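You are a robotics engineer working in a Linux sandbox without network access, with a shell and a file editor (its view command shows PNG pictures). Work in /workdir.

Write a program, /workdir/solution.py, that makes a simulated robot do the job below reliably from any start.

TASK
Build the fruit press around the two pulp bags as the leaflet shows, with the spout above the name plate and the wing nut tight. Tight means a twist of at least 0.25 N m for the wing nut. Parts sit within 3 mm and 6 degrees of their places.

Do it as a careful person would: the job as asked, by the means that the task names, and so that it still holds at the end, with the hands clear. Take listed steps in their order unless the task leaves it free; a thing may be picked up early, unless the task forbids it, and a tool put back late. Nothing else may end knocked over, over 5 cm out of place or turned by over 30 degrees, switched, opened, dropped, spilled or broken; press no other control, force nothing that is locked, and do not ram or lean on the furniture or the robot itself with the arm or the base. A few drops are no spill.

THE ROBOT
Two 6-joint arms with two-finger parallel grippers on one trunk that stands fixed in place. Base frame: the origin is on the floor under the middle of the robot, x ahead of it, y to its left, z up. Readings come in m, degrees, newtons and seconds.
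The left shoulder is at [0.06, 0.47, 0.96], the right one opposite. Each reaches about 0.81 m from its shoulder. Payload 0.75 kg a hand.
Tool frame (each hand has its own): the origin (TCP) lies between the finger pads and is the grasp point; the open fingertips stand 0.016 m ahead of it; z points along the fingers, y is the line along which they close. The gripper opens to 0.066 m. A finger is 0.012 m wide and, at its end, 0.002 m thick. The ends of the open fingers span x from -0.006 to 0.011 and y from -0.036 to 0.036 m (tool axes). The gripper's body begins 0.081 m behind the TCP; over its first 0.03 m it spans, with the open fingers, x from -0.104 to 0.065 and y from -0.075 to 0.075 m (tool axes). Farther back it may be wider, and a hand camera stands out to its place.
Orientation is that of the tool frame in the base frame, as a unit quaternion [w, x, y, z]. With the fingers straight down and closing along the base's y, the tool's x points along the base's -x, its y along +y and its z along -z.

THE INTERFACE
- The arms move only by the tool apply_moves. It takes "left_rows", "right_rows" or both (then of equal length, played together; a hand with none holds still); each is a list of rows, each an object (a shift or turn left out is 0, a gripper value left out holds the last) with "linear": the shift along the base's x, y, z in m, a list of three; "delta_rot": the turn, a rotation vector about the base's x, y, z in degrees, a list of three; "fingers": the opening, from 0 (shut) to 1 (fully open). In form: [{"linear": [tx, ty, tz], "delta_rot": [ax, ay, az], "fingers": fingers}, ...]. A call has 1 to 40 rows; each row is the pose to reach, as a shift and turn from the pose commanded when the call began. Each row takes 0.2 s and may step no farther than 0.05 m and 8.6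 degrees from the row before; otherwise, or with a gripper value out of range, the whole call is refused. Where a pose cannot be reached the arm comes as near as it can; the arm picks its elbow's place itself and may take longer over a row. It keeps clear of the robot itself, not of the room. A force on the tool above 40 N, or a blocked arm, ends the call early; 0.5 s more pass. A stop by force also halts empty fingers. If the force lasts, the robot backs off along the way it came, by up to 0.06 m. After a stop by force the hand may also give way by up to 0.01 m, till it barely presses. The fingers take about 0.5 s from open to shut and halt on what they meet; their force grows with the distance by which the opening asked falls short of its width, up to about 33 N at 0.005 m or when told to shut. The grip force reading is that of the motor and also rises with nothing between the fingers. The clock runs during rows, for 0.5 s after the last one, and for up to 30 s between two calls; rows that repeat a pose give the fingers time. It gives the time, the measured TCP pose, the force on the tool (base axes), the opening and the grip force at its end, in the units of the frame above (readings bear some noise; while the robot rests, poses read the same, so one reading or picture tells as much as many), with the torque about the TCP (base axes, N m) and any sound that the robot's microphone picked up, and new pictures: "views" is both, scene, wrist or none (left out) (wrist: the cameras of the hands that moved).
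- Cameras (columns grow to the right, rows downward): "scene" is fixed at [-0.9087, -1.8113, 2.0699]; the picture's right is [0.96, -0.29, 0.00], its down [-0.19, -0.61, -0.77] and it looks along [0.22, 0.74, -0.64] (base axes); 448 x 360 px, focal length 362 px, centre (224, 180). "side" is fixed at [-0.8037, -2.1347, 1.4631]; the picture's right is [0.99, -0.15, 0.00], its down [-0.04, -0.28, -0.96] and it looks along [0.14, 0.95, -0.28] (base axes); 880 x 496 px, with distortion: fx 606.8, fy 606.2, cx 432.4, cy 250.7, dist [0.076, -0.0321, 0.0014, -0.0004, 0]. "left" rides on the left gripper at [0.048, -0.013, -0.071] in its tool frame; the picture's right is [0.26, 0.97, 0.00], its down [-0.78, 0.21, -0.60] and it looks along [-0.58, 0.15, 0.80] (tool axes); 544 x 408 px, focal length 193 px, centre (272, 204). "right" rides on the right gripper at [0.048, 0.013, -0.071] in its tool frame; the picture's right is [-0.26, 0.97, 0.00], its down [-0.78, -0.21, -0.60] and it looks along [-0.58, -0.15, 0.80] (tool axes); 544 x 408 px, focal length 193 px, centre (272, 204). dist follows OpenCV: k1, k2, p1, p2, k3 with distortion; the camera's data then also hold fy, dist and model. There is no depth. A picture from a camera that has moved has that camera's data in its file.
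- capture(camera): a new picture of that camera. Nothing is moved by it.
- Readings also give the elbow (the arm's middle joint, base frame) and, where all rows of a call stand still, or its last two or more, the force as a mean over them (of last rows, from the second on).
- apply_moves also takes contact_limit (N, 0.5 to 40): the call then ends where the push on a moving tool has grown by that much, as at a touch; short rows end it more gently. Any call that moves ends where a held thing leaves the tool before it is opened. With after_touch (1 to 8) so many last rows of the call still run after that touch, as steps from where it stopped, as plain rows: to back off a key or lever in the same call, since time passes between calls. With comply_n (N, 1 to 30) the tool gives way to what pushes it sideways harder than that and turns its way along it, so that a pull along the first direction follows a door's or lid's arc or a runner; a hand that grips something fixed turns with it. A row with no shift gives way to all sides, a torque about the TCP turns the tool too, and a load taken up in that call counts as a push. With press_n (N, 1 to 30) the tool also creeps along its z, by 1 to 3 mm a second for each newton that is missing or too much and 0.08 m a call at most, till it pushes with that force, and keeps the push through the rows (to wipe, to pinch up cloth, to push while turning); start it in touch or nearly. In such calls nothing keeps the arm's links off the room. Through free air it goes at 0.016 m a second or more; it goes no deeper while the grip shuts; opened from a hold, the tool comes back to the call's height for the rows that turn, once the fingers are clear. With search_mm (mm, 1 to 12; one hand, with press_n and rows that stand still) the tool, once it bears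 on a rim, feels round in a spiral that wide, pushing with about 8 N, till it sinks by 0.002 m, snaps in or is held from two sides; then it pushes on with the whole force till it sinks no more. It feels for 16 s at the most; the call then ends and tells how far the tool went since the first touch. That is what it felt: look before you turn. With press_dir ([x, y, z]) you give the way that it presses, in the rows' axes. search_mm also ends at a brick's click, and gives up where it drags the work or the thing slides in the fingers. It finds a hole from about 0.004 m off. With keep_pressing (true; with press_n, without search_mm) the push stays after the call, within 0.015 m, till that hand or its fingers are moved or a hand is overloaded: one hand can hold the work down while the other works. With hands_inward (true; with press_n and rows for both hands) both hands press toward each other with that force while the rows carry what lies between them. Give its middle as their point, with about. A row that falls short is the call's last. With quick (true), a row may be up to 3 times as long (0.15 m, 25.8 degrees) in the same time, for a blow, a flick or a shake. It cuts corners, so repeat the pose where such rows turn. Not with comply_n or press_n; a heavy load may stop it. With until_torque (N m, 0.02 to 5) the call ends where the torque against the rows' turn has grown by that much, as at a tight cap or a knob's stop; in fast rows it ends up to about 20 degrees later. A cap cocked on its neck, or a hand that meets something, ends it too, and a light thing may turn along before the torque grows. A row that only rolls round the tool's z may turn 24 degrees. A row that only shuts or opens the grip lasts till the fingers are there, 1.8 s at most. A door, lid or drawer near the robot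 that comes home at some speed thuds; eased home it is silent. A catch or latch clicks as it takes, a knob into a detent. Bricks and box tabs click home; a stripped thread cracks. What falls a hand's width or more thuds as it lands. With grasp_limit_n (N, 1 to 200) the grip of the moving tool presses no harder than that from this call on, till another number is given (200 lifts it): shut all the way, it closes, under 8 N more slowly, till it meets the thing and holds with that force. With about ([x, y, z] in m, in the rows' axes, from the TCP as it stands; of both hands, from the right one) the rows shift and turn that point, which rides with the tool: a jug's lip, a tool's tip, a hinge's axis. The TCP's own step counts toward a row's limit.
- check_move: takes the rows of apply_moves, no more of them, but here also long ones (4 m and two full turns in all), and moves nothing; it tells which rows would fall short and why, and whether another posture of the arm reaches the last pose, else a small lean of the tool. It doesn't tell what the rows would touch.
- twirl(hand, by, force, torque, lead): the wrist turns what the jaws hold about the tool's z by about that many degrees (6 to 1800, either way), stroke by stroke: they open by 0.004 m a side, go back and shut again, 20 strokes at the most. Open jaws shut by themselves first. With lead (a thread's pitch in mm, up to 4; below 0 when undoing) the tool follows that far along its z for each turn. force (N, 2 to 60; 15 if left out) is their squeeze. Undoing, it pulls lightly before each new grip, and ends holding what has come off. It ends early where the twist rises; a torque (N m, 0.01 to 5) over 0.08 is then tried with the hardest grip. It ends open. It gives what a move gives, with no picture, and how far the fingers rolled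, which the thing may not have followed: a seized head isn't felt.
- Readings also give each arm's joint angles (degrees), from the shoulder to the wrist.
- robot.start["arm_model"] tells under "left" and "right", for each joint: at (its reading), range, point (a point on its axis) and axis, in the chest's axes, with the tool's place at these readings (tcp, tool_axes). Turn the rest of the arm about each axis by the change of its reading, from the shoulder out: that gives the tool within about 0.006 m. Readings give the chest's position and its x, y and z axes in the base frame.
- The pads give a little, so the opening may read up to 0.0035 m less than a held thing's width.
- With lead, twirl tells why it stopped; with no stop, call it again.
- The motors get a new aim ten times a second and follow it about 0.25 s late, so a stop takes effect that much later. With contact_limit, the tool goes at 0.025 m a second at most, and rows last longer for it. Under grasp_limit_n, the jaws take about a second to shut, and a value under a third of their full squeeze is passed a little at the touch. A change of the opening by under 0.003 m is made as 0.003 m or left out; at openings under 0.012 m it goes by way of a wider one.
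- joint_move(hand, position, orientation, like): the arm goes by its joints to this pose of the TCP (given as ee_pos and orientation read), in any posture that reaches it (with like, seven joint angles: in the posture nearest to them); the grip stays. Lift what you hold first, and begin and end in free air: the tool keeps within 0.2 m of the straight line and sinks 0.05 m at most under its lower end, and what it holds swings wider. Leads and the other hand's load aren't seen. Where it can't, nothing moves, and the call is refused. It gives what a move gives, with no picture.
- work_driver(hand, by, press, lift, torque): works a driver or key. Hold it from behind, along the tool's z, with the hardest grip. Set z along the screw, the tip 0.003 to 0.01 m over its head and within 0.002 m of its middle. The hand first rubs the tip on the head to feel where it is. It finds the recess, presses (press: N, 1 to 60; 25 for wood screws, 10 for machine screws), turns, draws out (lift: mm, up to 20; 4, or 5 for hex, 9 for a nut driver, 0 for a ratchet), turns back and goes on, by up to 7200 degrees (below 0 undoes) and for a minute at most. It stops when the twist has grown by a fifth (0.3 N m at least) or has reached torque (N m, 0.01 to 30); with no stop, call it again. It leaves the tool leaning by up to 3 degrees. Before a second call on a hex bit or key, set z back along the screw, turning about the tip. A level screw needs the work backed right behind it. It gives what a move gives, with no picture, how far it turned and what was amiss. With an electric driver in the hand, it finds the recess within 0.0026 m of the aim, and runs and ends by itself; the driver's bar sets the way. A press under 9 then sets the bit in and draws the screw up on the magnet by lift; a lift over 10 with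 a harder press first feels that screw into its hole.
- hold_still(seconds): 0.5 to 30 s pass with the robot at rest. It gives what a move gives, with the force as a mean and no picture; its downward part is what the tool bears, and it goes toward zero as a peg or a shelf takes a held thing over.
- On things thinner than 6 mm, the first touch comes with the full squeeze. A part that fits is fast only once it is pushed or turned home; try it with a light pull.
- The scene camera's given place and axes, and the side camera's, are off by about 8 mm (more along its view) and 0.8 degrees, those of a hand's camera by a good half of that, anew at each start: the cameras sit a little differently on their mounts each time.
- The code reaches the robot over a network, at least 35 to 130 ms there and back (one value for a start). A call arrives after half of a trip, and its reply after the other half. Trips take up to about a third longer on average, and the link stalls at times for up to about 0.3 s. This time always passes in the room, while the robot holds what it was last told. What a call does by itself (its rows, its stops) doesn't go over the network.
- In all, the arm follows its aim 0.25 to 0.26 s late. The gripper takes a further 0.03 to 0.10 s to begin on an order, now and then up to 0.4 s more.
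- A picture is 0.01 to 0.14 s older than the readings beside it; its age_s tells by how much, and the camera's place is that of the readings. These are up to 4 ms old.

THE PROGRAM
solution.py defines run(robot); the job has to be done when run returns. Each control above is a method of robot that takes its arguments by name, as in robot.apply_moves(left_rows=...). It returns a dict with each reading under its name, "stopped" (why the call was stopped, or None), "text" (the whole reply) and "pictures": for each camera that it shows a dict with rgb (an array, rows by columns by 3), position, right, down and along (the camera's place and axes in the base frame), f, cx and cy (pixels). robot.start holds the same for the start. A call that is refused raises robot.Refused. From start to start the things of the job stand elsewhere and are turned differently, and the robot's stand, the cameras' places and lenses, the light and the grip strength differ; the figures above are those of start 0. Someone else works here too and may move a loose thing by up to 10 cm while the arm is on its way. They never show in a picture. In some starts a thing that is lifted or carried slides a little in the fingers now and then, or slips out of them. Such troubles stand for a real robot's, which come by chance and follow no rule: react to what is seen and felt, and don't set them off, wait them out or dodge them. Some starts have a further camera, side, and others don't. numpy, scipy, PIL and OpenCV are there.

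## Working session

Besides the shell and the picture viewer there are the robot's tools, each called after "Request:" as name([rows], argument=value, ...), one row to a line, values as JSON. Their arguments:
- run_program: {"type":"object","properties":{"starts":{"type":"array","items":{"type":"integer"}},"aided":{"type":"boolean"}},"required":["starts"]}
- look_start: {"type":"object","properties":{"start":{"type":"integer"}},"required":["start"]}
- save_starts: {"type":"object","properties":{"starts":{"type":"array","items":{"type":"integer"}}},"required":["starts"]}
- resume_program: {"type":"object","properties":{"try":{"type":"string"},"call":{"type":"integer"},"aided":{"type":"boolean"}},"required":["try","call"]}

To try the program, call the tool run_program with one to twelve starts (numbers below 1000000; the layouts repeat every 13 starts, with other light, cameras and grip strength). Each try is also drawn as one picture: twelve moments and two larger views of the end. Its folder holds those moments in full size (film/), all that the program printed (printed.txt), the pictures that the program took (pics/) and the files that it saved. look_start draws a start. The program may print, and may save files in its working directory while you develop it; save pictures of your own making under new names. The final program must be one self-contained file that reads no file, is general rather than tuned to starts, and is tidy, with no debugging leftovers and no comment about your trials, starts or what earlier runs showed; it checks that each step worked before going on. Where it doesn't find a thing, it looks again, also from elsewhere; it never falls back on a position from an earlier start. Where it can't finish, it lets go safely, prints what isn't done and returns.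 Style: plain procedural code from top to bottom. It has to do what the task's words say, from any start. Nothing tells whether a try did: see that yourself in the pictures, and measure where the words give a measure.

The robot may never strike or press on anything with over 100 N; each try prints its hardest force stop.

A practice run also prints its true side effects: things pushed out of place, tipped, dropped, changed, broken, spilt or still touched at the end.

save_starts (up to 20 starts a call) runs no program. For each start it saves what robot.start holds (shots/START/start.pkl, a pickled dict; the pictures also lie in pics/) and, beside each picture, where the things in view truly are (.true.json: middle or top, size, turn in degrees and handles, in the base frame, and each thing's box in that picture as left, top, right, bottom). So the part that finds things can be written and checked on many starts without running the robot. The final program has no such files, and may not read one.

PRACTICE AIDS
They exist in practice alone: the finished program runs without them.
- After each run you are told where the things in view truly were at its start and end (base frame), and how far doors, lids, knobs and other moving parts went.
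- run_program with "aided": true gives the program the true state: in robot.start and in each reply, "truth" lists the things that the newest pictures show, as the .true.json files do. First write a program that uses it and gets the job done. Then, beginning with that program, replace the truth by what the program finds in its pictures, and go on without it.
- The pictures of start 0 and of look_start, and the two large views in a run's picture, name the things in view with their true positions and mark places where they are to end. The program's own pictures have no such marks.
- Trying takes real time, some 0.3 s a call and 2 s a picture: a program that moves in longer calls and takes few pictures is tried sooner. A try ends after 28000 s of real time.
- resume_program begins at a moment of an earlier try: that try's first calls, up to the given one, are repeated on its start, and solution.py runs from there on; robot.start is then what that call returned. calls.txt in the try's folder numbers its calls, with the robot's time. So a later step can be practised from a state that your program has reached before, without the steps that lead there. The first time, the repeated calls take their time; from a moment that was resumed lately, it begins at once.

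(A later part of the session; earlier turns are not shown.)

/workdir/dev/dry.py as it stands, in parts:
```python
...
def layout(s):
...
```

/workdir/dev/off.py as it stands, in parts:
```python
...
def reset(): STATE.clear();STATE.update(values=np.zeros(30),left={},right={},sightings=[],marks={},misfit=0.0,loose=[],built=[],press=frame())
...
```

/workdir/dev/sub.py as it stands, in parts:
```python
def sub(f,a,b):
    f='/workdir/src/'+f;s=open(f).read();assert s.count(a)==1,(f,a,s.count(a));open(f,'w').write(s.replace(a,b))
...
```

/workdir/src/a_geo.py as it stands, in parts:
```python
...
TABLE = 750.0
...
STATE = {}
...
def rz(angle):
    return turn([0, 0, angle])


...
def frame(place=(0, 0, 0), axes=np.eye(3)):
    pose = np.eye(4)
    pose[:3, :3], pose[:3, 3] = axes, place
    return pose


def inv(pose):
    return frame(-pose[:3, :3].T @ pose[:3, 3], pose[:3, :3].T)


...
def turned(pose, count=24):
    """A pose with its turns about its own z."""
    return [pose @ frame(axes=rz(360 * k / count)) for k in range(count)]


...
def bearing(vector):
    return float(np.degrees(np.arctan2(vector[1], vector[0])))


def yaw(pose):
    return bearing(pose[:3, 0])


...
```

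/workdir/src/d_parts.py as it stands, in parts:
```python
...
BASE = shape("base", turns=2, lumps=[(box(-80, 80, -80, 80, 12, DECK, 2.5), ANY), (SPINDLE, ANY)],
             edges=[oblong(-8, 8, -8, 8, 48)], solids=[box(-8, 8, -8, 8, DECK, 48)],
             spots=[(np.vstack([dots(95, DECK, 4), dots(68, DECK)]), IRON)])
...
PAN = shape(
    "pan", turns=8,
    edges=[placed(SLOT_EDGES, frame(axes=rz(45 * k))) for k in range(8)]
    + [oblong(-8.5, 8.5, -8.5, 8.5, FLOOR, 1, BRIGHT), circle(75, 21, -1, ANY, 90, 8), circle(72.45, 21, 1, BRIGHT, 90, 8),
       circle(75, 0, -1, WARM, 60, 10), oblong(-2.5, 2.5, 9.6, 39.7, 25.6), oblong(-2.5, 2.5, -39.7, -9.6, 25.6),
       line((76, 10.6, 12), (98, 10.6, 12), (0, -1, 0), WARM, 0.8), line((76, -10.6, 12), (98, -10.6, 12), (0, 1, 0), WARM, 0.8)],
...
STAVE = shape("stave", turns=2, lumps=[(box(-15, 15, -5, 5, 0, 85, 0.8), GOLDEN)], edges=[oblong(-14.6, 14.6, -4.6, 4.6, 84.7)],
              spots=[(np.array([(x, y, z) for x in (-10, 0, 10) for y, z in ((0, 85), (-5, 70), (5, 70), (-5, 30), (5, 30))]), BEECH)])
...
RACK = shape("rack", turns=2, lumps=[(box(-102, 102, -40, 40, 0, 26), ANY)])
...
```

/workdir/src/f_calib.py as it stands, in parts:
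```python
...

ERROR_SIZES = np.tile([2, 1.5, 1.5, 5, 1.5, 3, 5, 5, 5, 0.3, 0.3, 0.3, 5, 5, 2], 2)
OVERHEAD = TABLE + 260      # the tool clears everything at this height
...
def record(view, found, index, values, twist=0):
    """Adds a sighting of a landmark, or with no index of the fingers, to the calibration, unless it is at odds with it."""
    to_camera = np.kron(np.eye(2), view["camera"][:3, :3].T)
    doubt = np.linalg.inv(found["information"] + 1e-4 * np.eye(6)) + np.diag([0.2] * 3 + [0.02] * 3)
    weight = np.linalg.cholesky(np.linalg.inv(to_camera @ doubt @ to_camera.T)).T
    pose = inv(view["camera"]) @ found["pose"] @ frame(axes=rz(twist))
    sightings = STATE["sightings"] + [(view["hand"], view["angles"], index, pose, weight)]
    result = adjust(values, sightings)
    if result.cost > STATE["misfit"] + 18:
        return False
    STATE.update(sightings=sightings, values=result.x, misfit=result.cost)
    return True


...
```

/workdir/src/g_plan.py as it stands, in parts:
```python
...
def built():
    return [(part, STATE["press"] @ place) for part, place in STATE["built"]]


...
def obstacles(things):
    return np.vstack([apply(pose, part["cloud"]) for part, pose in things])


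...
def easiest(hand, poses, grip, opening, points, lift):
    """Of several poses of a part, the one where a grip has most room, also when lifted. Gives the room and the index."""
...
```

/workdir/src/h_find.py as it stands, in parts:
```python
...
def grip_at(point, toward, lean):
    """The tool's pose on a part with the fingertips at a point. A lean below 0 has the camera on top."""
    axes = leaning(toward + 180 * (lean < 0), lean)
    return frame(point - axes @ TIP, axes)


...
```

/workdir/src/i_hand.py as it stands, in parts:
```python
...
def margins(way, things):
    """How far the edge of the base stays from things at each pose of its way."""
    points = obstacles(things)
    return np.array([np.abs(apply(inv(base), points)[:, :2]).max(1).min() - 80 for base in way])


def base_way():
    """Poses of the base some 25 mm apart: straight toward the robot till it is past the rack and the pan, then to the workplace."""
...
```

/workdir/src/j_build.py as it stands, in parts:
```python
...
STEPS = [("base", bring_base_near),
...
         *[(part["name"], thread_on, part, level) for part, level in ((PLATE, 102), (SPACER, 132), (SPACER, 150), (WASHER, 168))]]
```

```bash
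cd /workdir; cat src/i_hand.py src/j_build.py src/z_run.py; cat dev/s5.py dev/mk.sh dev/dry.sh dev/nt.sh
```

```text
# ---------------------------------------------------------------- handling

def wide(part):
    return min(OPEN, part["width"] + 2 * part["slack"])


def choose_grip(hand, part, poses, goals):
    """The one of the loose parts at poses, turned to face the hand, and the grip that suit there and, if they can, at a goal.
    A bag may be gripped askew; the jaws then turn it."""
    options, points = [], obstacles(built())
    at_goal = [max(-3, easiest(hand, goals, grip, part["width"] + 4, points, part["lift"])[0]) for grip in part["grips"]]
    for pose in poses:
        sides, points = turned(pose, part["alike"]), obstacles(bodies(pose))
        for rank, grip in enumerate(part["grips"]):
            for skew in (0, -12, 12, -24, 24) if part is BAG else (0,):
                room, index = easiest(hand, sides, frame(axes=rz(skew)) @ grip, wide(part), points, 40)
                ease = min(room, at_goal[rank]) - 0.4 * rank - 0.15 * abs(skew) - 0.004 * size(pose[:3, 3] - SHOULDER[hand])
                options.append((ease + min(room, 0), pose, sides[index], frame(axes=rz(skew)), grip))
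    _, pose, side, skew, grip = max(options, key=lambda option: option[0])
    pose[:] = side
    return pose, skew, grip


def sight_load(view):
    """Measures how the load sits in the fingers. It counts as having slid only where that fits clearly better."""
    arm = STATE[view["hand"]]
    part, held = arm["load"]
    pose = view["tool"] @ held
    firm, slid = [fit(view, part, pose, spread(pose, sigmas, view["tool"] @ frame(TIP)), built())
                  for sigmas in ([1.2, 0.5, 1, 0.7, 1.2, 0.7], [5, 0.5, 5, 1, 12, 1])]
    found = slid if slid["merit"] > 1.2 * firm["merit"] + 0.02 else firm
    if found["merit"] < 0.5 * part["merit"]:
        raise Mishap(f"the {part['name']} is not seen in the fingers")
    arm["load"] = part, inv(view["tool"]) @ found["pose"]


def close_on(hand, part):
    if abs(fingers(hand, 0) + 1.5 - part["width"]) > 3.5:
        raise Mishap(f"the fingers missed the {part['name']}")


def pick_up(hand, part, poses, goals):
    """Takes one of the loose parts at poses, in a grip that will do at one of the goals."""
    expected, skew, grip = choose_grip(hand, part, poses, goals)
    hover = apply(expected, part["corners"])[:, 2].max() + 18 - apply(expected @ grip, TIP)[2]
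    travel(hand, raised(expected @ skew @ grip, hover), wide(part))
    pose = sight_loose(look(hand), part, expected)
    if pose is None or size(gap(pose, expected)) > 20:
        forget(*[other for other in known(part) if other is not pose])
        raise Mishap(f"the {part['name']} is not where it was")
    forget(pose)
    pose = pose @ skew
    settle(hand, raised(pose @ grip, hover - 10), 1.5)
    sink(hand, pose @ grip)
    close_on(hand, part)
    held = inv(tool_pose(hand)) @ pose
    STATE[hand]["load"] = part, frame([held[0, 3], inv(grip)[1, 3], held[2, 3]], inv(grip)[:3, :3])
    move(hand, raised(aim(hand), 40), pace=6)
    sight_load(look(hand))


def let_go(hand, slack):
    """Opens the jaws by slack on each side and draws them off. Gives the pose at which the load was left."""
    part, held = STATE[hand]["load"]
    pose, STATE[hand]["load"] = tool_pose(hand) @ held, None
    fingers(hand, part["width"] + 2 * slack)
    move(hand, aim(hand) @ frame([0, 0, -8]), raised(aim(hand) @ frame([0, 0, -15]), 22), pace=5)
    return pose


def free_spot(hand):
    """The turns of a place on the table near a hand with nothing around it."""
    points = obstacles(bodies())[:, :2]
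    spots = [(x, -SIDE[hand] * y) for x in (270, 300, 330, 380) for y in (range(320, 520, 20) if hand == "right" else range(100, 340, 20))]
    return turned(frame([*max(spots, key=lambda spot: np.linalg.norm(points - spot, axis=1).min()), TABLE]))


def put_down(hand):
    """Stands the load upright on a free place on the table."""
    part, held = STATE[hand]["load"]
    spots = free_spot(hand)
    seat = spots[easiest(hand, spots, inv(held), wide(part), obstacles(bodies()), 40)[1]] @ inv(held)
    travel(hand, raised(seat, 15))
    sink(hand, seat)
    STATE["loose"].append((part, let_go(hand, part["slack"])))


# ---------------------------------------------------------------- drawing the base near

WORKPLACE = frame([340, -130, TABLE], rz(165))      # here the right hand reaches all round the press from above


def margins(way, things):
    """How far the edge of the base stays from things at each pose of its way."""
    points = obstacles(things)
    return np.array([np.abs(apply(inv(base), points)[:, :2]).max(1).min() - 80 for base in way])


def base_way():
    """Poses of the base some 25 mm apart: straight toward the robot till it is past the rack and the pan, then to the workplace."""
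    start, large = STATE["press"], [thing for thing in STATE["loose"] if thing[0] is RACK or thing[0] is PAN]
    twist, ways = wrap(yaw(WORKPLACE) - yaw(start), 90), []
    for share in (0, 0.15, 0.3, 0.45, 0.6, 0.75):
        corners = np.array([start[:3, 3], start[:3, 3] + [share, 0, 0] * gap(WORKPLACE, start)[:3], WORKPLACE[:3, 3]])
        ends = np.r_[0, np.cumsum(np.linalg.norm(np.diff(corners, axis=0), axis=1))]
        ways.append([frame([np.interp(s, ends, c) for c in corners.T], rz(yaw(start) + twist * s / ends[2]))
                     for s in np.linspace(0, ends[2], int(ends[2] / 25) + 2)])
    return min(ways, key=lambda way: round(sum((32 - margins(way, [thing])).clip(0).sum() for thing in large) / 8))


def base_grip(way):
    """The hand and its poses that take the base farthest along its way. A grip may start askew on the square key."""
    options, points = [], [obstacles(STATE["loose"] + [(BASE, base)]) for base in way]
    for hand in HANDS:
        for grip in BASE["grips"]:
            for skew in (0, -10, 10, -20, 20, -30, 30):
                poses = []
                for base, near, share in zip(way, points, np.linspace(1, -0.3, len(way)).clip(0)):
                    base = base @ frame(axes=rz(skew * share))
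                    if easiest(hand, [base], grip, wide(BASE), near, 30)[0] < 0.5 or motor_angles(hand, base @ grip)[4] > 90:
                        break
                    poses.append(base @ grip)
                options.append((len(poses) * (1 if hand == "right" else 0.4) - 0.01 * abs(skew), hand, poses))
    return max(options, key=lambda option: option[0])[1:]


def draw_base():
    """Grips the base by its key and slides it a stage toward the workplace; the key would creep out of a longer grip."""
    hand, poses = base_grip(base_way())
    if len(poses) < 2:
        raise Mishap("the base cannot be gripped")
    grip, back = inv(STATE["press"]) @ poses[0], frame([0, 0, -22])
    use(hand)
    travel(hand, poses[0] @ back @ back, wide(BASE))
    sight_press(look(hand), 3)
    settle(hand, STATE["press"] @ grip @ back, 2)
    sink(hand, STATE["press"] @ grip)
    close_on(hand, BASE)
    for pose in poses[1:5] if len(poses) > 6 else poses[1:] + poses[-1:]:
        axes = rz(heading(hand, pose[:3, 3]))
        along, across, _ = gap(pose, tool_pose(hand))[:3] @ axes
        lead = [np.clip(2 * along, -33, 33) - along, np.clip(4 * across, -55, 55) - across, -2]     # the waist is soft
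        move(hand, shifted(pose, axes @ lead), pace=10, free=False)
    move(hand, tool_pose(hand), pace=10, free=False)
    base = tool_pose(hand) @ inv(grip)
    twist = bearing(tool_pose(hand)[:3, 1]) - yaw(base)
    STATE["press"] = frame([*base[:2, 3], TABLE], rz(yaw(base) + wrap(twist, 90)))
    fingers(hand, wide(BASE))
    move(hand, aim(hand) @ back @ back, pace=8)
    sight_press(look(hand), 5)


def use(hand):
    """Parks the other arm."""
    if STATE["busy"] != hand:
        park(STATE["busy"])
    STATE["busy"] = hand


def bring_base_near():
    if STATE["right"]["load"]:
        put_down("right")
    for hand, wanted in (("left", (PAN, BAG, BAG, HOOP)), ("right", (SPACER, SPACER, WASHER, NUT, PLATE, STAVE))):
        use(hand)
        search(hand, *wanted)
    for _ in range(8):
        if apart(STATE["press"], WORKPLACE) < 18:
            return
        for part, pose in list(STATE["loose"]):
            if any(part is small for small in (PLATE, SPACER, WASHER, NUT)) and margins(base_way(), [(part, pose)]).min() < 30:
                use("right")
                pick_up("right", part, [pose], free_spot("right"))
                put_down("right")
        draw_base()




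# ---------------------------------------------------------------- building

SLOTS = [frame([0, 0, DECK], rz(45 * k)) @ frame([SLOT_RADIUS, 0, SLOT_FLOOR], rz(90)) for k in (5, 6, 4, 7, 3, 0, 2, 1)]
ASIDE = 1.2 * np.array([(0, 0, 0), (0, 1, 0), (0, -1, 0), (1, 0, 0), (-1, 0, 0)])
PITCH, TIGHT = 3.0, 0.4


def seat_pose(hand, place, height=0):
    """The tool's pose with its load that high over a place on the press."""
    return raised(STATE["press"] @ place @ inv(STATE[hand]["load"][1]), height)


def fetch(hand, part, places, height):
    """Brings a part over the one of its places that suits the arm best, and gives that place."""
    use(hand)
    goals = [STATE["press"] @ place for place in places]
    if not STATE[hand]["load"]:
        search(hand, part, singly=True)
        if not known(part):
            raise Mishap(f"the {part['name']} is not to be found")
        if part is PAN:     # it will hide the base, so the empty hand looks from where it is to go
            travel(hand, raised(goals[0] @ choose_grip(hand, part, known(part), goals)[2], 25), OPEN)
            sight_press(look(hand), 3)
        pick_up(hand, part, known(part), goals)
    room, index = easiest(hand, goals, inv(STATE[hand]["load"][1]), part["width"] + 4, obstacles(built()), part["lift"])
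    note("room", room)
    if room < -4:
        put_down(hand)
        raise Mishap(f"the {part['name']} needs another grip")
    travel(hand, seat_pose(hand, places[index], height + 6))
    return places[index]


def line_up(hand, place, height):
    """Holds the load that high over its place, by sight of it and of the press."""
    part = STATE[hand]["load"][0]
    within = 0.5 if part is STAVE else 0.8
    for _ in range(4):
        settle(hand, seat_pose(hand, place, height), within)
        view = look(hand)
        sight_load(view)
        if part is not PAN:
            sight_press(view)
        miss = gap(raised(STATE["press"] @ place, height), view["tool"] @ STATE[hand]["load"][1])
        note("miss", miss)
        if size(miss[:2]) < 1.4 * within and size(miss[2:]) < 2.5:
            break


def work_down(hand, place, height):
    """Lowers the load to a height over its place. Where it catches, lifts it and tries a little aside."""
    start = aim(hand)
    for aside in ASIDE @ (STATE["press"] @ place)[:3, :3].T:
        if aside.any():
            settle(hand, shifted(start, aside))
        goal = shifted(seat_pose(hand, place, height), aside)
        sink(hand, goal)
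        miss = gap(tool_pose(hand), goal)
        note("down", height, miss)
        if miss[2] < 2.5 and size(miss) < 7:
            return
    raise Mishap(f"the {STATE[hand]['load'][0]['name']} does not go down")


def sits(view, part, place):
    """Whether a view shows a part at its place. If it lies near by instead, it counts as loose."""
    goal = STATE["press"] @ place
    found = fit(view, part, goal, spread(goal, [1.5, 1.5, 1.5, 1.5, 1.5, 2 if part["turns"] else 0.01]), built())
    miss = gap(found["pose"], goal)
    note("SITS", part["name"], found["merit"], miss)
    return True


def build_in(hand, part, place, *stages):
    """Builds a part in. Each stage is a height at which it is lined up and the heights to which it is then lowered."""
    place = fetch(hand, part, turned(place, 1 if part is STAVE else part["alike"]), stages[0][0])
    for height, *depths in stages:
        line_up(hand, place, height)
        for depth in depths:
            work_down(hand, place, depth)
    let_go(hand, 3.5)
    if not sits(look(hand), part, place):
        raise Mishap(f"the {part['name']} does not sit at its place")
    STATE["built"].append((part, place))


def thread_on(part, level):
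    """Slides a part down the spindle to a level on the press."""
    over = SPINDLE_TOP - level + 5
    build_in("right", part, frame([0, 0, level]), (over, over - 13, 0))


def back_off():
    hand = STATE["busy"]
    arm = STATE[hand]
    if arm["load"] and fingers(hand, 0) < arm["load"][0]["width"] - 4:
        arm["load"] = None
    if not arm["load"]:
        fingers(hand, arm["opening"] + 6)
    rise(hand, aim(hand)[2, 3] + 25)
    if not arm["load"]:
        find_press(hand)


def persist(step, *arguments):
    """Does a step, trying again after a mishap."""
    for attempt in range(TRIES):
        try:
            if attempt:
                back_off()
            return step(*arguments)
        except Mishap as mishap:
            trouble = str(mishap)
            note("MISHAP", trouble)
    raise RuntimeError(trouble)


TRIES = 3
STEPS = [("base", bring_base_near),
         ("pan", build_in, "left", PAN, frame([0, 0, DECK]), (SPINDLE_TOP - DECK + 6, SPINDLE_TOP - DECK - 8), (21, 9, 0)),
         *[("pulp bag", build_in, "left", BAG, frame([x, 0, DECK + FLOOR], rz(90)), (13, 0)) for x in (-22.5, 22.5)],
         *[("stave", build_in, "right", STAVE, slot, (16, 6, 0)) for slot in SLOTS],
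         ("hoop", build_in, "left", HOOP, frame([0, 0, 107.5]), (18, 6)),
         *[(part["name"], thread_on, part, level) for part, level in ((PLATE, 102), (SPACER, 132), (SPACER, 150), (WASHER, 168))]]
def begin(robot):
    STATE.update(robot=robot, left={}, right={}, values=np.zeros(30), sightings=[], marks={}, misfit=0.0,
                 loose=[], built=[], press=frame(), busy="right")
    take_readings(robot.start)
    for hand in HANDS:
        angles = STATE[hand]["angles"]
        STATE[hand].update(load=None, aim=angles, command=links(hand, angles - sag(hand, angles))[0])


def main(robot):
    if "BLOB" in globals():
        restore(robot, BLOB)
    else:
        begin(robot)
        views = []
        for hand in HANDS:
            use(hand); views += calibrate(hand); note(hand, errors(hand), STATE["misfit"])
        find_base(views)
        STATE["step"] = 0
    for k in range(STATE["step"], len(STEPS)):
        STATE["step"] = k; note("STEP", k, STEPS[k][0], STATE["reply"]["time"])
        persist(*STEPS[k][1:])
    STATE["step"] = len(STEPS)
#!/bin/bash
# mk.sh script [run call|name]: builds a development solution.py
cd /workdir; cat src/*.py dev/hooks.py > solution.py
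[ -n "$2" ] && python - $2 $3 >> solution.py <<'P'
import sys,pickle,base64
r,c=sys.argv[1:]
b=pickle.load(open(f'runs/{r}/log.pkl','rb'))[0][int(c)] if c.isdigit() else open(f'runs/{r}/ck_{c}.pkl','rb').read()
print('BLOB =',repr(base64.b64encode(b).decode()))
P
cat dev/$1.py >> solution.py; python -m py_compile solution.py
#!/bin/bash
cd /workdir/dev; python dry.py 0 1 2 3 4 5 6 > /tmp/a 2>&1 & python dry.py 7 8 9 10 11 12 > /tmp/b 2>&1; wait; cat /tmp/a /tmp/b | tail -20
#!/bin/bash
# nt.sh run pattern : filtered notes
sed 's/  */ /g; s/\[ /[/g; s/\. / /g' /workdir/runs/$1/notes.txt | grep -E "$2" | cut -c1-${3:-130}
```

```bash
cd /workdir; cat dev/hooks.py dev/off.py dev/lg.py dev/sv.py dev/sub.py dev/dry.py; ls runs | tail -20; ls dev
```

```text
# ---- development hooks
import pickle as _pk, time as _tm, traceback as _tb, sys as _sys, base64 as _b64
np.set_printoptions(precision=1, suppress=True, linewidth=170)
_VIEWS, _N, _OUT = [], [0], []
def note(*a):
    _OUT.append(f"[{_N[0]} v{len(_VIEWS)-1}] " + " ".join(f"{x:.2f}" if isinstance(x, (float, np.floating)) else str(x) for x in a))
_look0, _take0 = look, take_readings
def take_readings(reply):
    _take0(reply)
    if reply is not STATE["robot"].start: _N[0] += 1
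    if reply.get("stopped"): note("STOPPED", reply["stopped"])
    for l in reply["text"].split("\n"):
        if not l.startswith(("time", "left", "right", "chest", "stops so far")) and l.strip() and l != reply.get("stopped") and "picture" not in l[:60] and ".png" not in l: note("TEXT", l[:200])
def look(hand):
    v = _look0(hand)
    p = STATE["reply"]["pictures"][hand]
    v["log"] = dict(hand=hand, pic={k: p[k] for k in ("rgb", "f", "cx", "cy")}, angles=v["angles"], opening=v["opening"], values=STATE["values"].copy(),
                    cast=STATE[hand]["cast"], truth=STATE["reply"].get("truth"), call=_N[0], who=_sys._getframe(1).f_code.co_name, fits=[])
    _VIEWS.append(v["log"])
    return v
_fit0 = fit
def fit(view, part, guess, doubt, bodies=(), *a, **k):
    f = _fit0(view, part, guess, doubt, bodies, *a, **k)
    who = _sys._getframe(1).f_code.co_name
    if who != "detect": note(who, part["name"], f["merit"], f["sharpness"], gap(f["pose"], guess))
    if "log" in view: view["log"]["fits"].append((part["name"], guess, doubt, [(b["name"], p) for b, p in bodies], f, _sys._getframe(1).f_code.co_name))
    return f
import io as _io
class _P(_pk.Pickler):
    def persistent_id(self, o): return o["name"] if isinstance(o, dict) and "lumps" in o else None
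class _U(_pk.Unpickler):
    def persistent_load(self, n): return next(p for p in globals().values() if isinstance(p, dict) and p.get("name") == n and "lumps" in p)
_STATES, _LOG = {}, {}
def _dump():
    f = _io.BytesIO(); _P(f).dump(({k: v for k, v in STATE.items() if k not in ("robot", "reply", "sightings")}, _N[0])); return f.getvalue()
def checkpoint(name):
    open(f"ck_{name}.pkl", "wb").write(_dump())
    note("CHECKPOINT", name, "time", STATE["reply"]["time"])
def restore(robot, blob):
    s, _N[0] = _U(_io.BytesIO(_b64.b64decode(blob))).load()
    STATE.update(s, robot=robot)
    take_readings(robot.start)
class _Proxy:
    def __init__(self, robot): self._r, self.start, self.Refused = robot, robot.start, robot.Refused
    def __getattr__(self, name):
        def call(*a, **k):
            if name == "check_move": return self._r.check_move(*a, **k)
            _STATES[_N[0]] = _dump()
            r = getattr(self._r, name)(*a, **k)
            f, who = _sys._getframe(1), []
            while f and f.f_code.co_name != "main": who.append(f.f_code.co_name); f = f.f_back
            _LOG[_N[0] + 1] = dict({q: v for q, v in r.items() if q not in ("pictures", "text")}, who=who[::-1], hand="left" if "left_rows" in k else "right", rows=len(k.get("left_rows") or k.get("right_rows") or []))
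            return r
        return call
def run(robot):
    t = _tm.time()
    try:
        main(_Proxy(robot))
    except Exception:
        note(_tb.format_exc()); print(_tb.format_exc().strip().split("\n")[-1][:150])
    _STATES[_N[0]] = _dump()
    _pk.dump(_VIEWS, open("views.pkl", "wb")); _pk.dump((_STATES, _LOG), open("log.pkl", "wb"))
    note("real", _tm.time() - t, "cpu", _tm.process_time())
    open("notes.txt", "w").write("\n".join(_OUT) + "\n")
"""offline harness: loads the program's source into this namespace"""
import glob,pickle,sys,time
for _f in sorted(glob.glob('/workdir/src/[a-y]_*.py')): exec(compile(open(_f).read(),_f,'exec'))
from zoom import zoom,tile
np.set_printoptions(precision=2,suppress=True,linewidth=170)
def reset(): STATE.clear();STATE.update(values=np.zeros(30),left={},right={},sightings=[],marks={},misfit=0.0,loose=[],built=[],press=frame())
def draw(view,items,box=None,sc=3,gamma=.8,out=None):
    from PIL import ImageDraw
    pts=[seen_edges(view,*it)[1] for it in items];U=np.vstack(pts+[np.zeros((0,2))])
    if box is None: box=(max(0,int(U[:,0].min())-14),max(0,int(U[:,1].min())-14),min(544,int(U[:,0].max())+14),min(408,int(U[:,1].max())+14)) if len(U) else (0,0,544,408)
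    if out: sc=max(1,int(min(out[0]/(box[2]-box[0]),out[1]/(box[3]-box[1]))))
    im=zoom(view['image'].astype(np.uint8),box,sc,gamma,40);d=ImageDraw.Draw(im)
    for P,col in zip(pts,['lime','cyan','yellow','magenta','white','blue']*9):
        for x,y in (P+.5-box[:2])*sc: d.rectangle([x-(sc>1),y-(sc>1),x,y],fill=col)
    return im
def views(run): return pickle.load(open(f'/workdir/runs/{run}/views.pkl','rb'))
def V(e,values=None):
    reset();STATE['values']=e['values'] if values is None else values;STATE[e['hand']]['cast']=e['cast']
    return make_view(e['hand'],e['pic'],e['angles'],e['opening'])
def part_named(n): return next(p for p in globals().values() if isinstance(p,dict) and p.get('name')==n and 'lumps' in p)
import io
class _U(pickle.Unpickler):
    def persistent_load(self,n): return part_named(n)
def logs(run):
    S,L=pickle.load(open(f'/workdir/runs/{run}/log.pkl','rb'));return S,L
def setstate(b): STATE.clear();STATE.update(_U(io.BytesIO(b)).load()[0])
def note(*a): print(*a)
"""lg.py run a b: the calls of a run"""
from off import *
np.set_printoptions(precision=1)
S,L=logs(sys.argv[1])
f=lambda v:' '.join(f'{x:.1f}' for x in v)
for n in range(int(sys.argv[2]),int(sys.argv[3])+1):
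    if n not in L: continue
    r=L[n];h=r['hand'];setstate(S[n])
    print(n,'>'.join(w for w in r['who'][-4:] if w not in('send','_look0')),r['rows'],'|',f(tool_pose(h)[:3,3]),'| err',f(gap(tool_pose(h),aim(h))),'| F',f(r[h+'_force']),'| Tz',r[h+'_ft_torque'][2],'op',round(STATE[h]['opening'],1),*(['| dq',f(STATE[h]['angles']-STATE[h]['aim']),'q',STATE[h]['angles'].astype(int)] if len(sys.argv)>4 else []))
"""sv.py run view... : draws the fits of views (green: result, 'g' flag: guess; 'f' flag: full picture)"""
from off import *
W=views(sys.argv[1]);fl=[a for a in sys.argv[2:] if not a.lstrip('-').isdigit()];ims=[];ids=[int(a) for a in sys.argv[2:] if a not in fl]
cols=1 if len(ids)==1 else 2 if len(ids)<=4 else 3;sz=(1090//cols,820//cols)
for i in ids:
    e=W[i];v=V(e)
    it=[(part_named(n),g if 'g' in fl else f['pose'],[(part_named(b),p) for b,p in B]) for n,g,d,B,f,who in e['fits'] if n!='fingers' and (who!='detect' or f['merit']>.15)]
    U=np.vstack([project(v,apply(X,p['corners'])) for p,X,_ in it]+[np.zeros((0,2))])
    bx=(0,0,544,408) if 'f' in fl or not len(U) else tuple(map(int,np.r_[(U.min(0)-12).clip(0,[500,370]),(U.max(0)+12).clip(30,[544,408])]))
    im=draw(v,[] if 'n' in fl else it,bx,out=(sz[0]*1.5,sz[1]*1.5));k=min(sz[0]/im.size[0],sz[1]/im.size[1]);ims.append(im.resize((int(im.size[0]*k),int(im.size[1]*k))))
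tile(ims,cols,'../pics/a.png')
def sub(f,a,b):
    f='/workdir/src/'+f;s=open(f).read();assert s.count(a)==1,(f,a,s.count(a));open(f,'w').write(s.replace(a,b))
def redo(f,name,new):
    """replaces a top-level function"""
    import re
    f='/workdir/src/'+f;s=open(f).read();i=s.index('def '+name+'(');m=re.search(r'\n\n+(?=\S)|\n*\Z',s[i:]);j=i+m.start()
    open(f,'w').write(s[:i]+new.strip('\n')+s[j:] if new else s[:i]+s[i+m.end():])
"""dry.py layouts...: plans the whole job without the simulator"""
from off import *
import off,json,traceback
N={'press base':BASE,'juice pan':PAN,'pulp bag':BAG,'basket stave':STAVE,'basket hoop':HOOP,'pressing plate':PLATE,'spacer block':SPACER,'thrust washer':WASHER,'wing nut':NUT}
def layout(s):
    seen={}
    for f in glob.glob(f'/workdir/shots/{s}/pics/*.true.json'):
        d=json.load(open(f));d=d if isinstance(d,list) else next(v for v in d.values() if isinstance(v,list))
        for t in d:
            if t['name'] in N: seen[(t['name'],tuple(t['centre']))]=t
    out=[]
    for t in seen.values():
        p=N[t['name']];X=frame([*(1000*np.array(t['centre'][:2])),1000*t['foot_top_z'][0]],rz(t['yaw']-90*(p is BASE or p is PAN)))
        out.append((p,X@frame([-11.5,0,0]) if p is PAN else X))
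    st=[X for p,X in out if p is STAVE];out.append((RACK,frame([*np.mean([X[:2,3] for X in st],0),TABLE],st[0][:3,:3])))
    for p,xy in ((WASHER,(400,-400)),(NUT,(440,-470))):
        if not any(q is p for q,_ in out): out.append((p,frame([*xy,TABLE],rz(20))))
    return out
M={}
def fsend(hand,path,opening=None,gain=0,**o):
    arm=STATE[hand];f=sys._getframe(1);who=[]
    while f: who.append(f.f_code.co_name);f=f.f_back
    Q=np.array(path);M['rows']=M.get('rows',0)+len(path)+2.5
    M['lim']=min(M.get('lim',99),(Q-[-175,-104,2,-175,-105,-175]).min(),([175,70,178,175,126,175]-Q).min())
    M['sing']=min(M.get('sing',99),Q[:,4].min())
    P=[links(hand,q)[0] for q in path]
    M['step']=max([M.get('step',0)]+[size(gap(a,b)[3:]) for a,b in zip(P,P[1:])])
    if opening is not None: arm['opening']=max(opening,M.get('w',0)-1.5)
    if 'travel' in who or 'park' in who or 'view_from_above' in who:
        pts=obstacles(bodies());M['clear']=min([M.get('clear',99)]+[clearance(p,arm['opening'],pts) for p in P[::2]])
    if M.get('clear',99)<M.get('c0',4): M['c0']=M['clear'];print('(',who[1:4],M['clear'].round(1),min(bodies(),key=lambda b:min(clearance(p,arm['opening'],obstacles([b])) for p in P))[0]['name'],np.argmin([clearance(p,arm['opening'],pts) for p in P]),len(P),end=') ')
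    arm['aim']=arm['angles']=path[-1];STATE['reply']={'stopped':None,'time':0};return True
_c=off.close_on
def fclose(hand,part): M['w']=part['width'];_c(hand,part)
off.close_on=fclose;off.send=fsend;off.look=lambda h:{'hand':h,'tool':tool_pose(h)}
off.fit=off.refine=lambda v,p,g,*a,**k:{'pose':g.copy(),'merit':.8,'sharpness':.8}
def fnote(*a):
    if a[0]=='room': M['room']=a[1]
    if a[0]=='MISHAP':
        fr=[f for f,_ in traceback.walk_tb(sys.exc_info()[2])];l=fr[-1].f_locals
        print('!!',a[1],[f.f_code.co_name for f in fr[-4:-1]],*([motor_angles(l['hand'],g).astype(int) for g in l['goals']] if 'goals' in l and 'start' in l else []),end=' ')
off.note=fnote;off.back_off=lambda:None;off.TRIES=1
for s in map(int,sys.argv[1:]):
    reset();L=layout(s);STATE.update(loose=[t for t in L if t[0] is not BASE],press=[X for p,X in L if p is BASE][0],built=[(BASE,frame())],busy='right')
    for h in HANDS: q=motor_angles(h,frame([380,SHOULDER[h][1],1030],DOWN));STATE[h].update(load=None,aim=q,angles=q,opening=66)
    R=[];print(s,end=': ')
    for st in STEPS:
        M.clear()
        try: persist(*st[1:])
        except RuntimeError: print(st[0],end=' ');break
        R.append(dict(M))
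    for k,f in (('room',min),('clear',min),('lim',min),('sing',min),('step',max)):
        c=[(r[k],STEPS[i][0]) for i,r in enumerate(R) if k in r]
        if c: v,n=f(c);print(f'{k} {v:.1f} {n};',end=' ')
    print('t',int(sum(r.get('rows',0) for r in R)*.2))
009_start8
010_start0
011_start0
012_start0
013_start0
014_start0
015_start0
016_start0
016_start3
016_start5
016_start8
017_start8
018_start8
019_start8
020_start8
021_start0
021_start3
021_start5
022_start0
022_start3
ba0.py
c1.pkl
c1.py
c2.py
c3.pkl
c3.py
c4.pkl
c4.py
c5.py
d1.py
dry.py
dry.sh
e1.py
e2.py
e3.py
e4.py
e5.py
e6.py
f1.py
f2.py
g1.py
g2.pkl
g2.py
g3.py
g4.py
geo.py
hooks.py
k1.py
k2.py
k3.py
k4.py
k5.pkl
k5.py
lg.py
lib0.py
m_base.py
m_pan.py
m_rest.py
mk.sh
mont.py
n1.py
n2.py
n3.py
nt.sh
off.py
p1.py
p2.py
p3.py
pan_cams.pkl
s1.py
s2.py
s3.py
s4.py
s5.py
sub.py
sv.py
t1.py
t2.pkl
t2.py
t3.py
vis.py
x1.py
x2.py
zoom.py
```

View /workdir/start0/pics/000_scene.png

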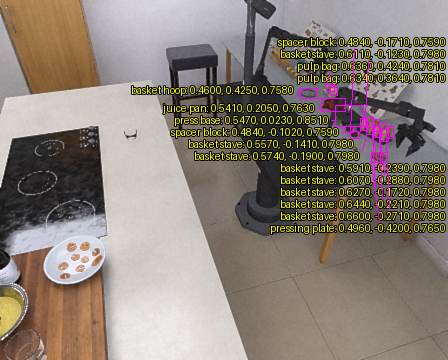

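```bash
cd /workdir/dev; cat k5.py; python - <<'E'
from sub import *
sub('f_calib.py','0.3, 0.3, 0.3, 5, 5, 2], 2)','0.3, 0.3, 0.3, 5, 5, 1], 2)')
sub('f_calib.py','''    doubt = np.linalg.inv(found["information"] + 1e-4 * np.eye(6)) + np.diag([0.2] * 3 + [0.02] * 3)
''','''    depth = 0.01 * np.r_[found["pose"][:3, 3] - view["camera"][:3, 3], 0, 0, 0]
    doubt = np.linalg.inv(found["information"] + 1e-4 * np.eye(6)) + np.diag([0.2] * 3 + [0.02] * 3) + np.outer(depth, depth)
''')
E
./nt.sh 022_start3 "." | tail -40; python lg.py 022_start3 84 110 1
```

```text
from off import *
import off,os
np.set_printoptions(precision=1)
def collect(run):
    W=views(run);S,L=logs(run);setstate(S[max(S)]);vals=STATE['values'].copy();marks=dict(STATE['marks']);out=[];H={h:[] for h in HANDS}
    last=[i for i,e in enumerate(W) if e['who']=='calibrate'][-1]
    for e in W[:last+1]:
        v=V(e,vals);H[e['hand']].append(v)
        for part,per in ((BASE,90),(PAN,45)):
            g=mark_pose(marks[part['name']],vals);d=spread(g,[3,3,3,1,1,2])
            f=best_turn(v,part,fit(v,part,g,d,(),500),d,())
            if f['merit']>.45 and in_sight(v,part,f['pose'])>.6: out.append((e['hand'],v['angles'],marks[part['name']],v['camera'],f,per*round((yaw(g)-yaw(f['pose']))/per)))
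    off.record=lambda v,f,i,vals:out.append((v['hand'],v['angles'],None,v['camera'],f,0))
    for h in HANDS: STATE[h]['cast']=W[0]['cast'];sight_fingers(H[h])
    return vals,out
runs='016_start3 021_start3 022_start3 022_start0 016_start5 016_start8'.split()
if not os.path.exists('k5.pkl'): pickle.dump({r:collect(r) for r in runs},open('k5.pkl','wb'))
D=pickle.load(open('k5.pkl','rb'));reset()
for rng,sz in ((0,2),(.006,1),(.015,1)):
  print(rng,sz);off.ERROR_SIZES[[14,29]]=sz
  for r in runs:
    vals,out=D[r];sg=[]
    for h,q,i,C,f,tw in out:
        T=np.kron(np.eye(2),C[:3,:3].T);ray=np.r_[f['pose'][:3,3]-C[:3,3],0,0,0]*rng
        d=np.linalg.inv(f['information']+1e-4*np.eye(6))+np.diag([.2]*3+[.02]*3)+np.outer(ray,ray)
        sg.append((h,q,i,inv(C)@f['pose']@frame(axes=rz(tw)),np.linalg.cholesky(np.linalg.inv(T@d@T.T)).T))
    R=adjust(vals,sg);x=R.x
    sc=[[100*(size(p[:3,3])/size((inv(mount(h,x))@inv(true_pose(h,q,x))@mark_pose(i,x))[:3,3])-1) for h,q,i,p,w in sg if i==k and h==hh] for hh in HANDS for k in (0,1)]
    print(r,round(R.cost),x[[1,2,4,8,14]],x[[16,17,19,23,29]],[f'{np.mean(s):.1f}({len(s)})' for s in sc if s])
[24 v8] sight_fingers fingers 0.65 0.92 [0.1 -0.7 1.8 0.1 0 -0.2]
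[24 v8] left [0 0.4 0 -6.8 -0.1 0.7 -3.1 6.4 6.5 -0.1 0 -0.1 -0 -0 -0.8] 34.05
[48 v17] sight_fingers fingers 0.65 0.92 [-0.6 0.2 5.5 -0 0.1 0.1]
[48 v17] right [-0.4 0.3 -0.2 0.8 1.9 1.8 4 -0.5 -0.7 0.3 -0.1 0 0.9 0.8 5 ] 113.19
[48 v17] STEP 0 base 157.60
[53 v19] sight_loose hoop 0.16 0.23 [-1.7 -3.2 0.1 0 0 -0 ]
[59 v21] <genexpr> rack of staves 0.45 0.47 [-0 0.1 -0 0 0 0 ]
[59 v21] <genexpr> rack of staves 0.23 0.32 [-0 0 0 0 0 0.1]
[59 v21] <genexpr> rack of staves 0.14 0.24 [-0 0 0 0 0 0.1]
[61 v22] <genexpr> rack of staves 0.55 0.60 [-0.3 0.2 0.2 -0 0.1 0 ]
[61 v22] <genexpr> rack of staves 0.67 0.68 [-0.1 0.1 0.1 0 0.1 0 ]
[61 v22] <genexpr> rack of staves 0.45 0.50 [-0 -0.2 0.1 -0 0 -0 ]
[63 v23] sight_loose washer 0.54 0.60 [1.1 2.4 0 -0 0 -0 ]
[68 v25] sight_loose spacer 0.63 0.66 [0.3 -0 1.9 -0 -0 0 ]
[75 v26] sight_load spacer 0.63 0.70 [0.3 0.1 1.9 0.1 -0.4 -0 ]
[75 v26] sight_load spacer 0.64 0.70 [0.2 0.1 2.1 0 -0.5 0 ]
[86 v27] sight_press base 0.47 0.66 [-0.6 -1 1 0 0.2 -0.2]
[93 v27] STOPPED stopped in row 7 (right hand): the held thing left the tool; the commanded pose is now the measured one
[93 v27] MISHAP stopped in row 7 (right hand): the held thing left the tool; the commanded pose is now the measured one
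[99 v28] find_press base 0.64 0.66 [-21.5 -3.3 0.8 -0.3 0 -2.5]
[105 v29] sight_press base 0.50 0.71 [-1.4 -0.2 1.1 -0.1 0.2 -0.4]
[113 v29] STOPPED stopped in row 4 (right hand): the held thing left the tool; the commanded pose is now the measured one
[113 v29] MISHAP stopped in row 4 (right hand): the held thing left the tool; the commanded pose is now the measured one
[119 v30] find_press base 0.68 0.69 [-19.6 -0.8 -3.2 -0.3 0.2 -3.2]
[125 v31] sight_press base 0.52 0.74 [-2.3 -2.1 1.5 -0.1 0.2 0.3]
[133 v31] STOPPED stopped in row 5 (right hand): the held thing left the tool; the commanded pose is now the measured one
[133 v31] MISHAP stopped in row 5 (right hand): the held thing left the tool; the commanded pose is now the measured one
[133 v31] Traceback (most recent call last):
 File "solution.py", line 1469, in run
 main(_Proxy(robot))
 ~~~~^^^^^^^^^^^^^^^
 File "solution.py", line 1488, in main
 persist(*STEPS[k][1:])
 ~~~~~~~^^^^^^^^^^^^^^^
 File "solution.py", line 1393, in persist
 raise RuntimeError(trouble)
RuntimeError: stopped in row 5 (right hand): the held thing left the tool; the commanded pose is now the measured one
[133 v31] real 231.08 cpu 46.72
84 draw_base>travel>move 22 | 447.6 -229.5 866.4 | err -4.1 1.4 1.0 -0.1 0.3 0.4 | F -2.3 -3.0 1.8 | Tz 0.0 op 35.7 | dq 0.4 -0.5 0.4 0.6 0.0 -0.6 q [ 46  19 114 -63  37  85]
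85 draw_base>travel>move 18 | 525.6 -192.3 825.5 | err -1.2 -0.4 -0.9 0.2 0.4 -0.3 | F 0.8 0.8 -1.9 | Tz -0.13 op 35.7 | dq 0.0 -0.1 0.1 0.6 -0.2 -0.2 q [  41   33  106 -103   27  127]
86 bring_base_near>draw_base>look>look 1 | 525.5 -192.2 825.5 | err -1.3 -0.3 -0.9 0.2 0.5 -0.3 | F 0.1 1.0 -2.4 | Tz -0.09 op 35.7 | dq 0.0 -0.1 0.1 0.9 -0.2 -0.4 q [  41   33  106 -102   27  127]
87 draw_base>settle>move 7 | 542.1 -191.4 813.8 | err -1.6 0.4 -0.4 -0.4 0.2 -0.1 | F -1.6 -0.2 -0.8 | Tz -0.02 op 35.7 | dq 0.3 -0.0 -0.0 1.2 0.3 -1.2 q [  40   37  103 -103   27  126]
88 draw_base>settle>shake 13 | 544.2 -191.1 813.5 | err 0.5 0.6 -0.7 0.1 -0.1 0.3 | F 2.2 1.9 -2.6 | Tz 0.06 op 35.7 | dq -0.1 0.1 -0.1 -0.6 -0.2 0.5 q [  40   37  103 -105   27  128]
89 draw_base>sink>move 10 | 561.5 -190.5 802.5 | err 0.3 0.2 1.6 -0.3 -0.2 0.2 | F 0.5 0.9 -0.2 | Tz 0.08 op 35.7 | dq 0.0 -0.2 -0.0 0.0 0.1 -0.4 q [  38   40   99 -104   26  126]
90 draw_base>sink>shake 13 | 560.4 -190.8 800.9 | err -0.8 -0.0 -0.0 -0.3 0.1 -0.1 | F -1.7 -1.1 -1.4 | Tz 0.02 op 35.7 | dq 0.1 -0.1 -0.0 0.8 0.2 -0.8 q [  38   40   99 -104   26  126]
91 draw_base>close_on>fingers 6 | 560.5 -191.0 801.1 | err -0.7 -0.3 0.1 -0.2 -0.0 -0.0 | F 0.1 0.0 0.1 | Tz 0.04 op 15.7 | dq 0.1 -0.1 0.1 0.1 0.2 -0.1 q [  38   40   99 -104   26  127]
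92 bring_base_near>draw_base>move 12 | 530.1 -194.4 803.6 | err 22.2 -28.1 5.7 -0.6 -1.3 -3.1 | F 13.1 -3.9 -2.4 | Tz 0.43 op 16.4 | dq -3.7 -0.1 -0.3 -1.1 0.8 -0.1 q [  42   38  104 -102   33  130]
93 bring_base_near>draw_base>move 7 | 487.5 -163.1 800.9 | err 0.0 0.0 0.0 0.0 0.0 0.0 | F 1.5 2.0 0.4 | Tz -0.06 op 0.0 | dq 0.0 0.0 0.0 0.0 0.0 0.0 q [ 49  37 106 -99  35 133]
94 persist>back_off>fingers 6 | 488.0 -162.4 801.5 | err 0.5 0.7 0.6 -0.0 -0.2 0.1 | F 0.1 0.2 -1.0 | Tz 0.06 op 5.9 | dq 0.0 0.0 -0.1 -0.1 0.1 -0.1 q [ 49  37 106 -99  35 132]
95 back_off>rise>move 6 | 488.9 -162.0 829.0 | err 1.4 1.1 3.0 0.1 -0.2 -0.1 | F -0.4 1.6 0.2 | Tz -0.08 op 5.9 | dq 0.0 -0.2 -0.4 0.4 0.2 -0.5 q [ 49  33 106 -94  35 127]
96 view_from_above>rise>move 16 | 488.8 -161.3 1012.8 | err 1.3 1.9 2.8 0.1 -0.3 0.2 | F 1.4 1.6 -0.5 | Tz -0.01 op 5.9 | dq 0.0 0.1 -0.6 0.1 0.0 -0.3 q [ 49  13  98 -60  42  83]
97 find_press>view_from_above>move 22 | 520.9 -212.0 1014.4 | err -2.0 1.2 4.7 0.5 -0.6 -0.1 | F -6.8 -4.6 -1.9 | Tz -0.04 op 66.1 | dq 0.2 -0.9 0.6 -0.0 -0.5 0.4 q [ 33  23  68 -11  70  13]
98 find_press>view_from_above>move 9 | 526.6 -221.4 1015.1 | err -0.6 1.1 0.9 0.3 0.0 -0.1 | F 1.0 1.3 -0.2 | Tz -0.07 op 66.1 | dq 0.0 -0.1 -0.0 0.2 -0.0 0.1 q [28 25 64  0 74 -3]
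99 find_press>view_from_above>look>look 1 | 526.6 -221.5 1015.1 | err -0.6 1.0 0.9 0.3 0.0 -0.1 | F 1.1 0.8 0.1 | Tz -0.05 op 66.1 | dq 0.0 -0.1 0.0 0.2 -0.0 0.1 q [28 25 64  0 74 -3]
100 use>park>move 17 | 380.5 -469.5 1033.0 | err 0.5 0.5 3.0 0.1 -0.3 -0.0 | F -1.3 0.1 -1.2 | Tz -0.04 op 66.1 | dq 0.0 -0.2 -0.4 0.1 0.2 0.1 q [  0  -7 104   0  80  -1]
101 use>park>move 5 | 380.1 470.0 1029.6 | err 0.1 0.0 -0.4 0.1 0.1 -0.2 | F 0.0 -0.1 -0.5 | Tz -0.04 op 66.1 | dq 0.1 0.1 -0.0 -0.1 0.0 -0.2 q [ -2  -7 103   6  83   0]
102 draw_base>travel>move 22 | 446.7 -324.1 941.3 | err 2.7 -1.2 4.6 0.7 -0.4 -0.6 | F -0.4 -0.3 2.4 | Tz -0.05 op 36.0 | dq -0.5 -0.4 -0.6 0.4 0.1 -0.3 q [ 39  12 108 -47  63  75]
103 draw_base>travel>move 22 | 504.9 -195.2 825.9 | err -1.7 1.6 3.6 -0.0 -0.3 0.5 | F -3.2 -2.8 3.3 | Tz 0.04 op 36.0 | dq 0.3 -0.6 0.4 -0.3 0.1 -0.0 q [  44   32  110 -101   31  130]
104 draw_base>travel>move 3 | 505.0 -195.6 825.4 | err 0.4 -0.9 -1.0 -0.1 -0.1 -0.1 | F -0.8 -0.3 -2.1 | Tz -0.04 op 36.0 | dq -0.1 0.2 0.0 -0.3 0.1 0.3 q [  44   32  110 -101   31  130]
105 bring_base_near>draw_base>look>look 1 | 504.9 -195.6 825.4 | err 0.3 -0.9 -1.0 -0.1 -0.1 -0.2 | F -0.7 -0.1 -1.1 | Tz -0.05 op 36.0 | dq -0.0 0.2 -0.1 0.0 0.2 0.1 q [  44   32  110 -101   32  130]
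106 draw_base>settle>move 7 | 520.3 -197.0 812.6 | err -0.5 -2.4 -1.7 -0.1 0.3 -0.2 | F -1.1 -0.9 -1.2 | Tz 0.02 op 36.0 | dq -0.2 0.0 0.2 0.3 -0.1 -0.2 q [  42   35  107 -101   30  129]
107 draw_base>settle>shake 13 | 521.6 -193.8 814.4 | err 0.8 0.8 0.1 0.2 -0.2 0.3 | F 0.4 1.5 -0.2 | Tz 0.03 op 36.0 | dq -0.1 0.1 -0.0 -0.8 -0.2 0.7 q [  42   35  106 -102   30  130]
108 draw_base>sink>move 10 | 538.3 -194.6 800.9 | err -0.0 -0.1 -0.2 -0.2 0.3 -0.3 | F -1.1 -1.3 0.7 | Tz 0.03 op 36.0 | dq 0.1 0.0 -0.3 1.3 0.1 -1.1 q [  41   39  102 -102   30  128]
109 draw_base>sink>shake 13 | 538.3 -194.4 800.9 | err -0.0 0.0 -0.1 -0.1 0.2 -0.2 | F 0.2 -0.4 -0.5 | Tz 0.01 op 36.0 | dq 0.0 0.0 -0.2 0.9 0.0 -0.8 q [  41   39  102 -102   30  129]
110 draw_base>close_on>fingers 6 | 538.4 -194.9 801.1 | err 0.1 -0.4 0.1 -0.1 0.1 -0.4 | F 1.3 -0.2 0.2 | Tz 0.11 op 15.7 | dq 0.1 0.0 -0.2 1.0 0.2 -0.7 q [  41   39  102 -102   30  129]
```

```bash
cd /workdir/dev; sed -n '1,18p' dry.py > lay.py; cat > w1.py <<'E'
from lay import *
print([ (int(X[0,3]),int(X[1,3]),int(yaw(X)%360)) for s in range(13) for p,X in layout(s) if p is BASE])
def rooms(W):
    reset();STATE.update(press=W,built=[(BASE,frame())]);out=[]
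    for st in STEPS[1:]:
        if st[1] is thread_on: hand,part,place='right',st[2],frame([0,0,st[3]])
        else: hand,part,place=st[2:5]
        goals=[W@p for p in turned(place,1 if part is STAVE else part['alike'])]
        pts=obstacles(built())
        r=[easiest(hand,goals,g,part['width']+4,pts,part['lift'])[0] for g in part['grips']]
        out.append(''.join(str(int(np.clip(x,0,9))) if x>0 else '-' for x in r));STATE['built'].append((part,place))
    return ' '.join(out[:13])
for xy in ((340,-130),(330,-100)):
  for y in (150,165,180,190,200): print(xy,y,rooms(frame([*xy,TABLE],rz(y))))
E
python w1.py
```

```text
[(547, 23, 182), (578, -70, 179), (517, -158, 182), (561, -191, 184), (542, -63, 190), (523, -67, 186), (561, -81, 184), (499, -91, 182), (498, -68, 198), (554, -56, 185), (482, -58, 190), (577, -181, 192), (486, -86, 172)]
(340, -130) 150 -------- ------ 666660 777-- ----- 43566 33561 43566 33566 43500 43556 --5444 8887
(340, -130) 165 7-7-7-7- 66666- 666666 562-- 333-- 43566 33566 43566 33566 43566 43556 --4545 8887
(340, -130) 180 7-7-7-7- 666666 666666 ----- 335-- 4356- 33566 43566 43566 43566 435-- --4445 8887
(340, -130) 190 7-6-7-7- 666666 666336 ----- 3356- 435-- 33566 43566 43556 43566 435-- --4444 8887
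(340, -130) 200 ----8--- 661--6 06---6 01--- 33566 435-- 33566 43566 43556 43566 43555 --5444 8887
(330, -100) 150 7-7-7-7- 66666- 666666 775-- ----- 43566 3353- 43566 33566 435-- 43566 445444 8887
(330, -100) 165 7-7-7-7- 666666 666666 77--- 33--- 43566 33566 43566 33566 43566 43566 444445 8887
(330, -100) 180 7-7-7-7- 666666 666666 ----- 333-- 4356- 33566 43566 43566 43566 4350- 444445 8887
(330, -100) 190 7-4-7-5- 666666 663346 ----- 335-- 435-- 33566 43566 43566 43566 435-- 445444 8887
(330, -100) 200 0---5--- 26---6 -6---6 ----- 3356- 43--- 33566 43566 43566 43566 43522 445444 8887
```

```bash
cd /workdir/dev; cat > w2.py <<'E'
from lay import *
for s in range(13):
    reset();L=layout(s);STATE.update(loose=[t for t in L if t[0] is not BASE],press=[X for p,X in L if p is BASE][0],built=[(BASE,frame())])
    way=base_way();STATE['loose']=[t for t in STATE['loose'] if t[0] in (RACK,PAN,STAVE) or margins(way,[t]).min()>30] if 0 else [t for t in STATE['loose'] if any(t[0] is q for q in (RACK,PAN,STAVE)) or margins(way,[t]).min()>30]
    way=[frame(b[:3,3],way[0][:3,:3]) for b in way]
    P=[obstacles(STATE['loose']+[(BASE,b)]) for b in way];out=[]
    for h,g in (('right',grip_at(rz(180)@[14,0,37.5],180,53)),('right',grip_at(rz(270)@[12,0,37.5],270,53)),('right',grip_at(rz(270)@[5,0,38],270,45)),('left',grip_at(rz(90)@[12,0,37.5],90,53)),('right',grip_at(rz(225)@[20,0,52],225,52)),('right',grip_at(rz(240)@[20,0,62],240,52))):
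        out.append(''.join('#' if easiest(h,[b],g,30,p,30)[0]>.5 else '.' for b,p in zip(way,P)).ljust(12))
    print(str(s).ljust(2),*out,int(bearing(way[-1][:3,3]-way[0][:3,3])%360),int(yaw(way[0])%360))
E
python w2.py
```

```text
0  ..########### ..########### ............. ############# ............. ####......... 216 182
1  ###########  #.#########  ...........  .....######  ...........  ######.....  194 179
2  #########    .########    .........    .....####    .........    #####....    171 182
3  ###########  ..#########  ...........  ........###  ###........  ########...  164 184
4  ##########   ..########   ..........   .#########   ###.......   #########.   198 190
5  #########    #########    .........    ..#######    .........    ######...    198 186
6  ###########  #.#########  ...........  .....######  ...........  ########...  192 184
7  ########     ########     ........     ..######     ........     ####....     193 182
8  ########     ########     ........     ######..     ####....     ########     201 198
9  ###########  ###########  ...........  ...########  ...........  ########...  199 185
10 ########     ########     ........     ########     ........     #######.     206 190
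11 ###########  ...########  ...........  .......####  ######.....  ###########  167 192
12 ########     ########     ........     ...#####     ........     ........     196 172
```

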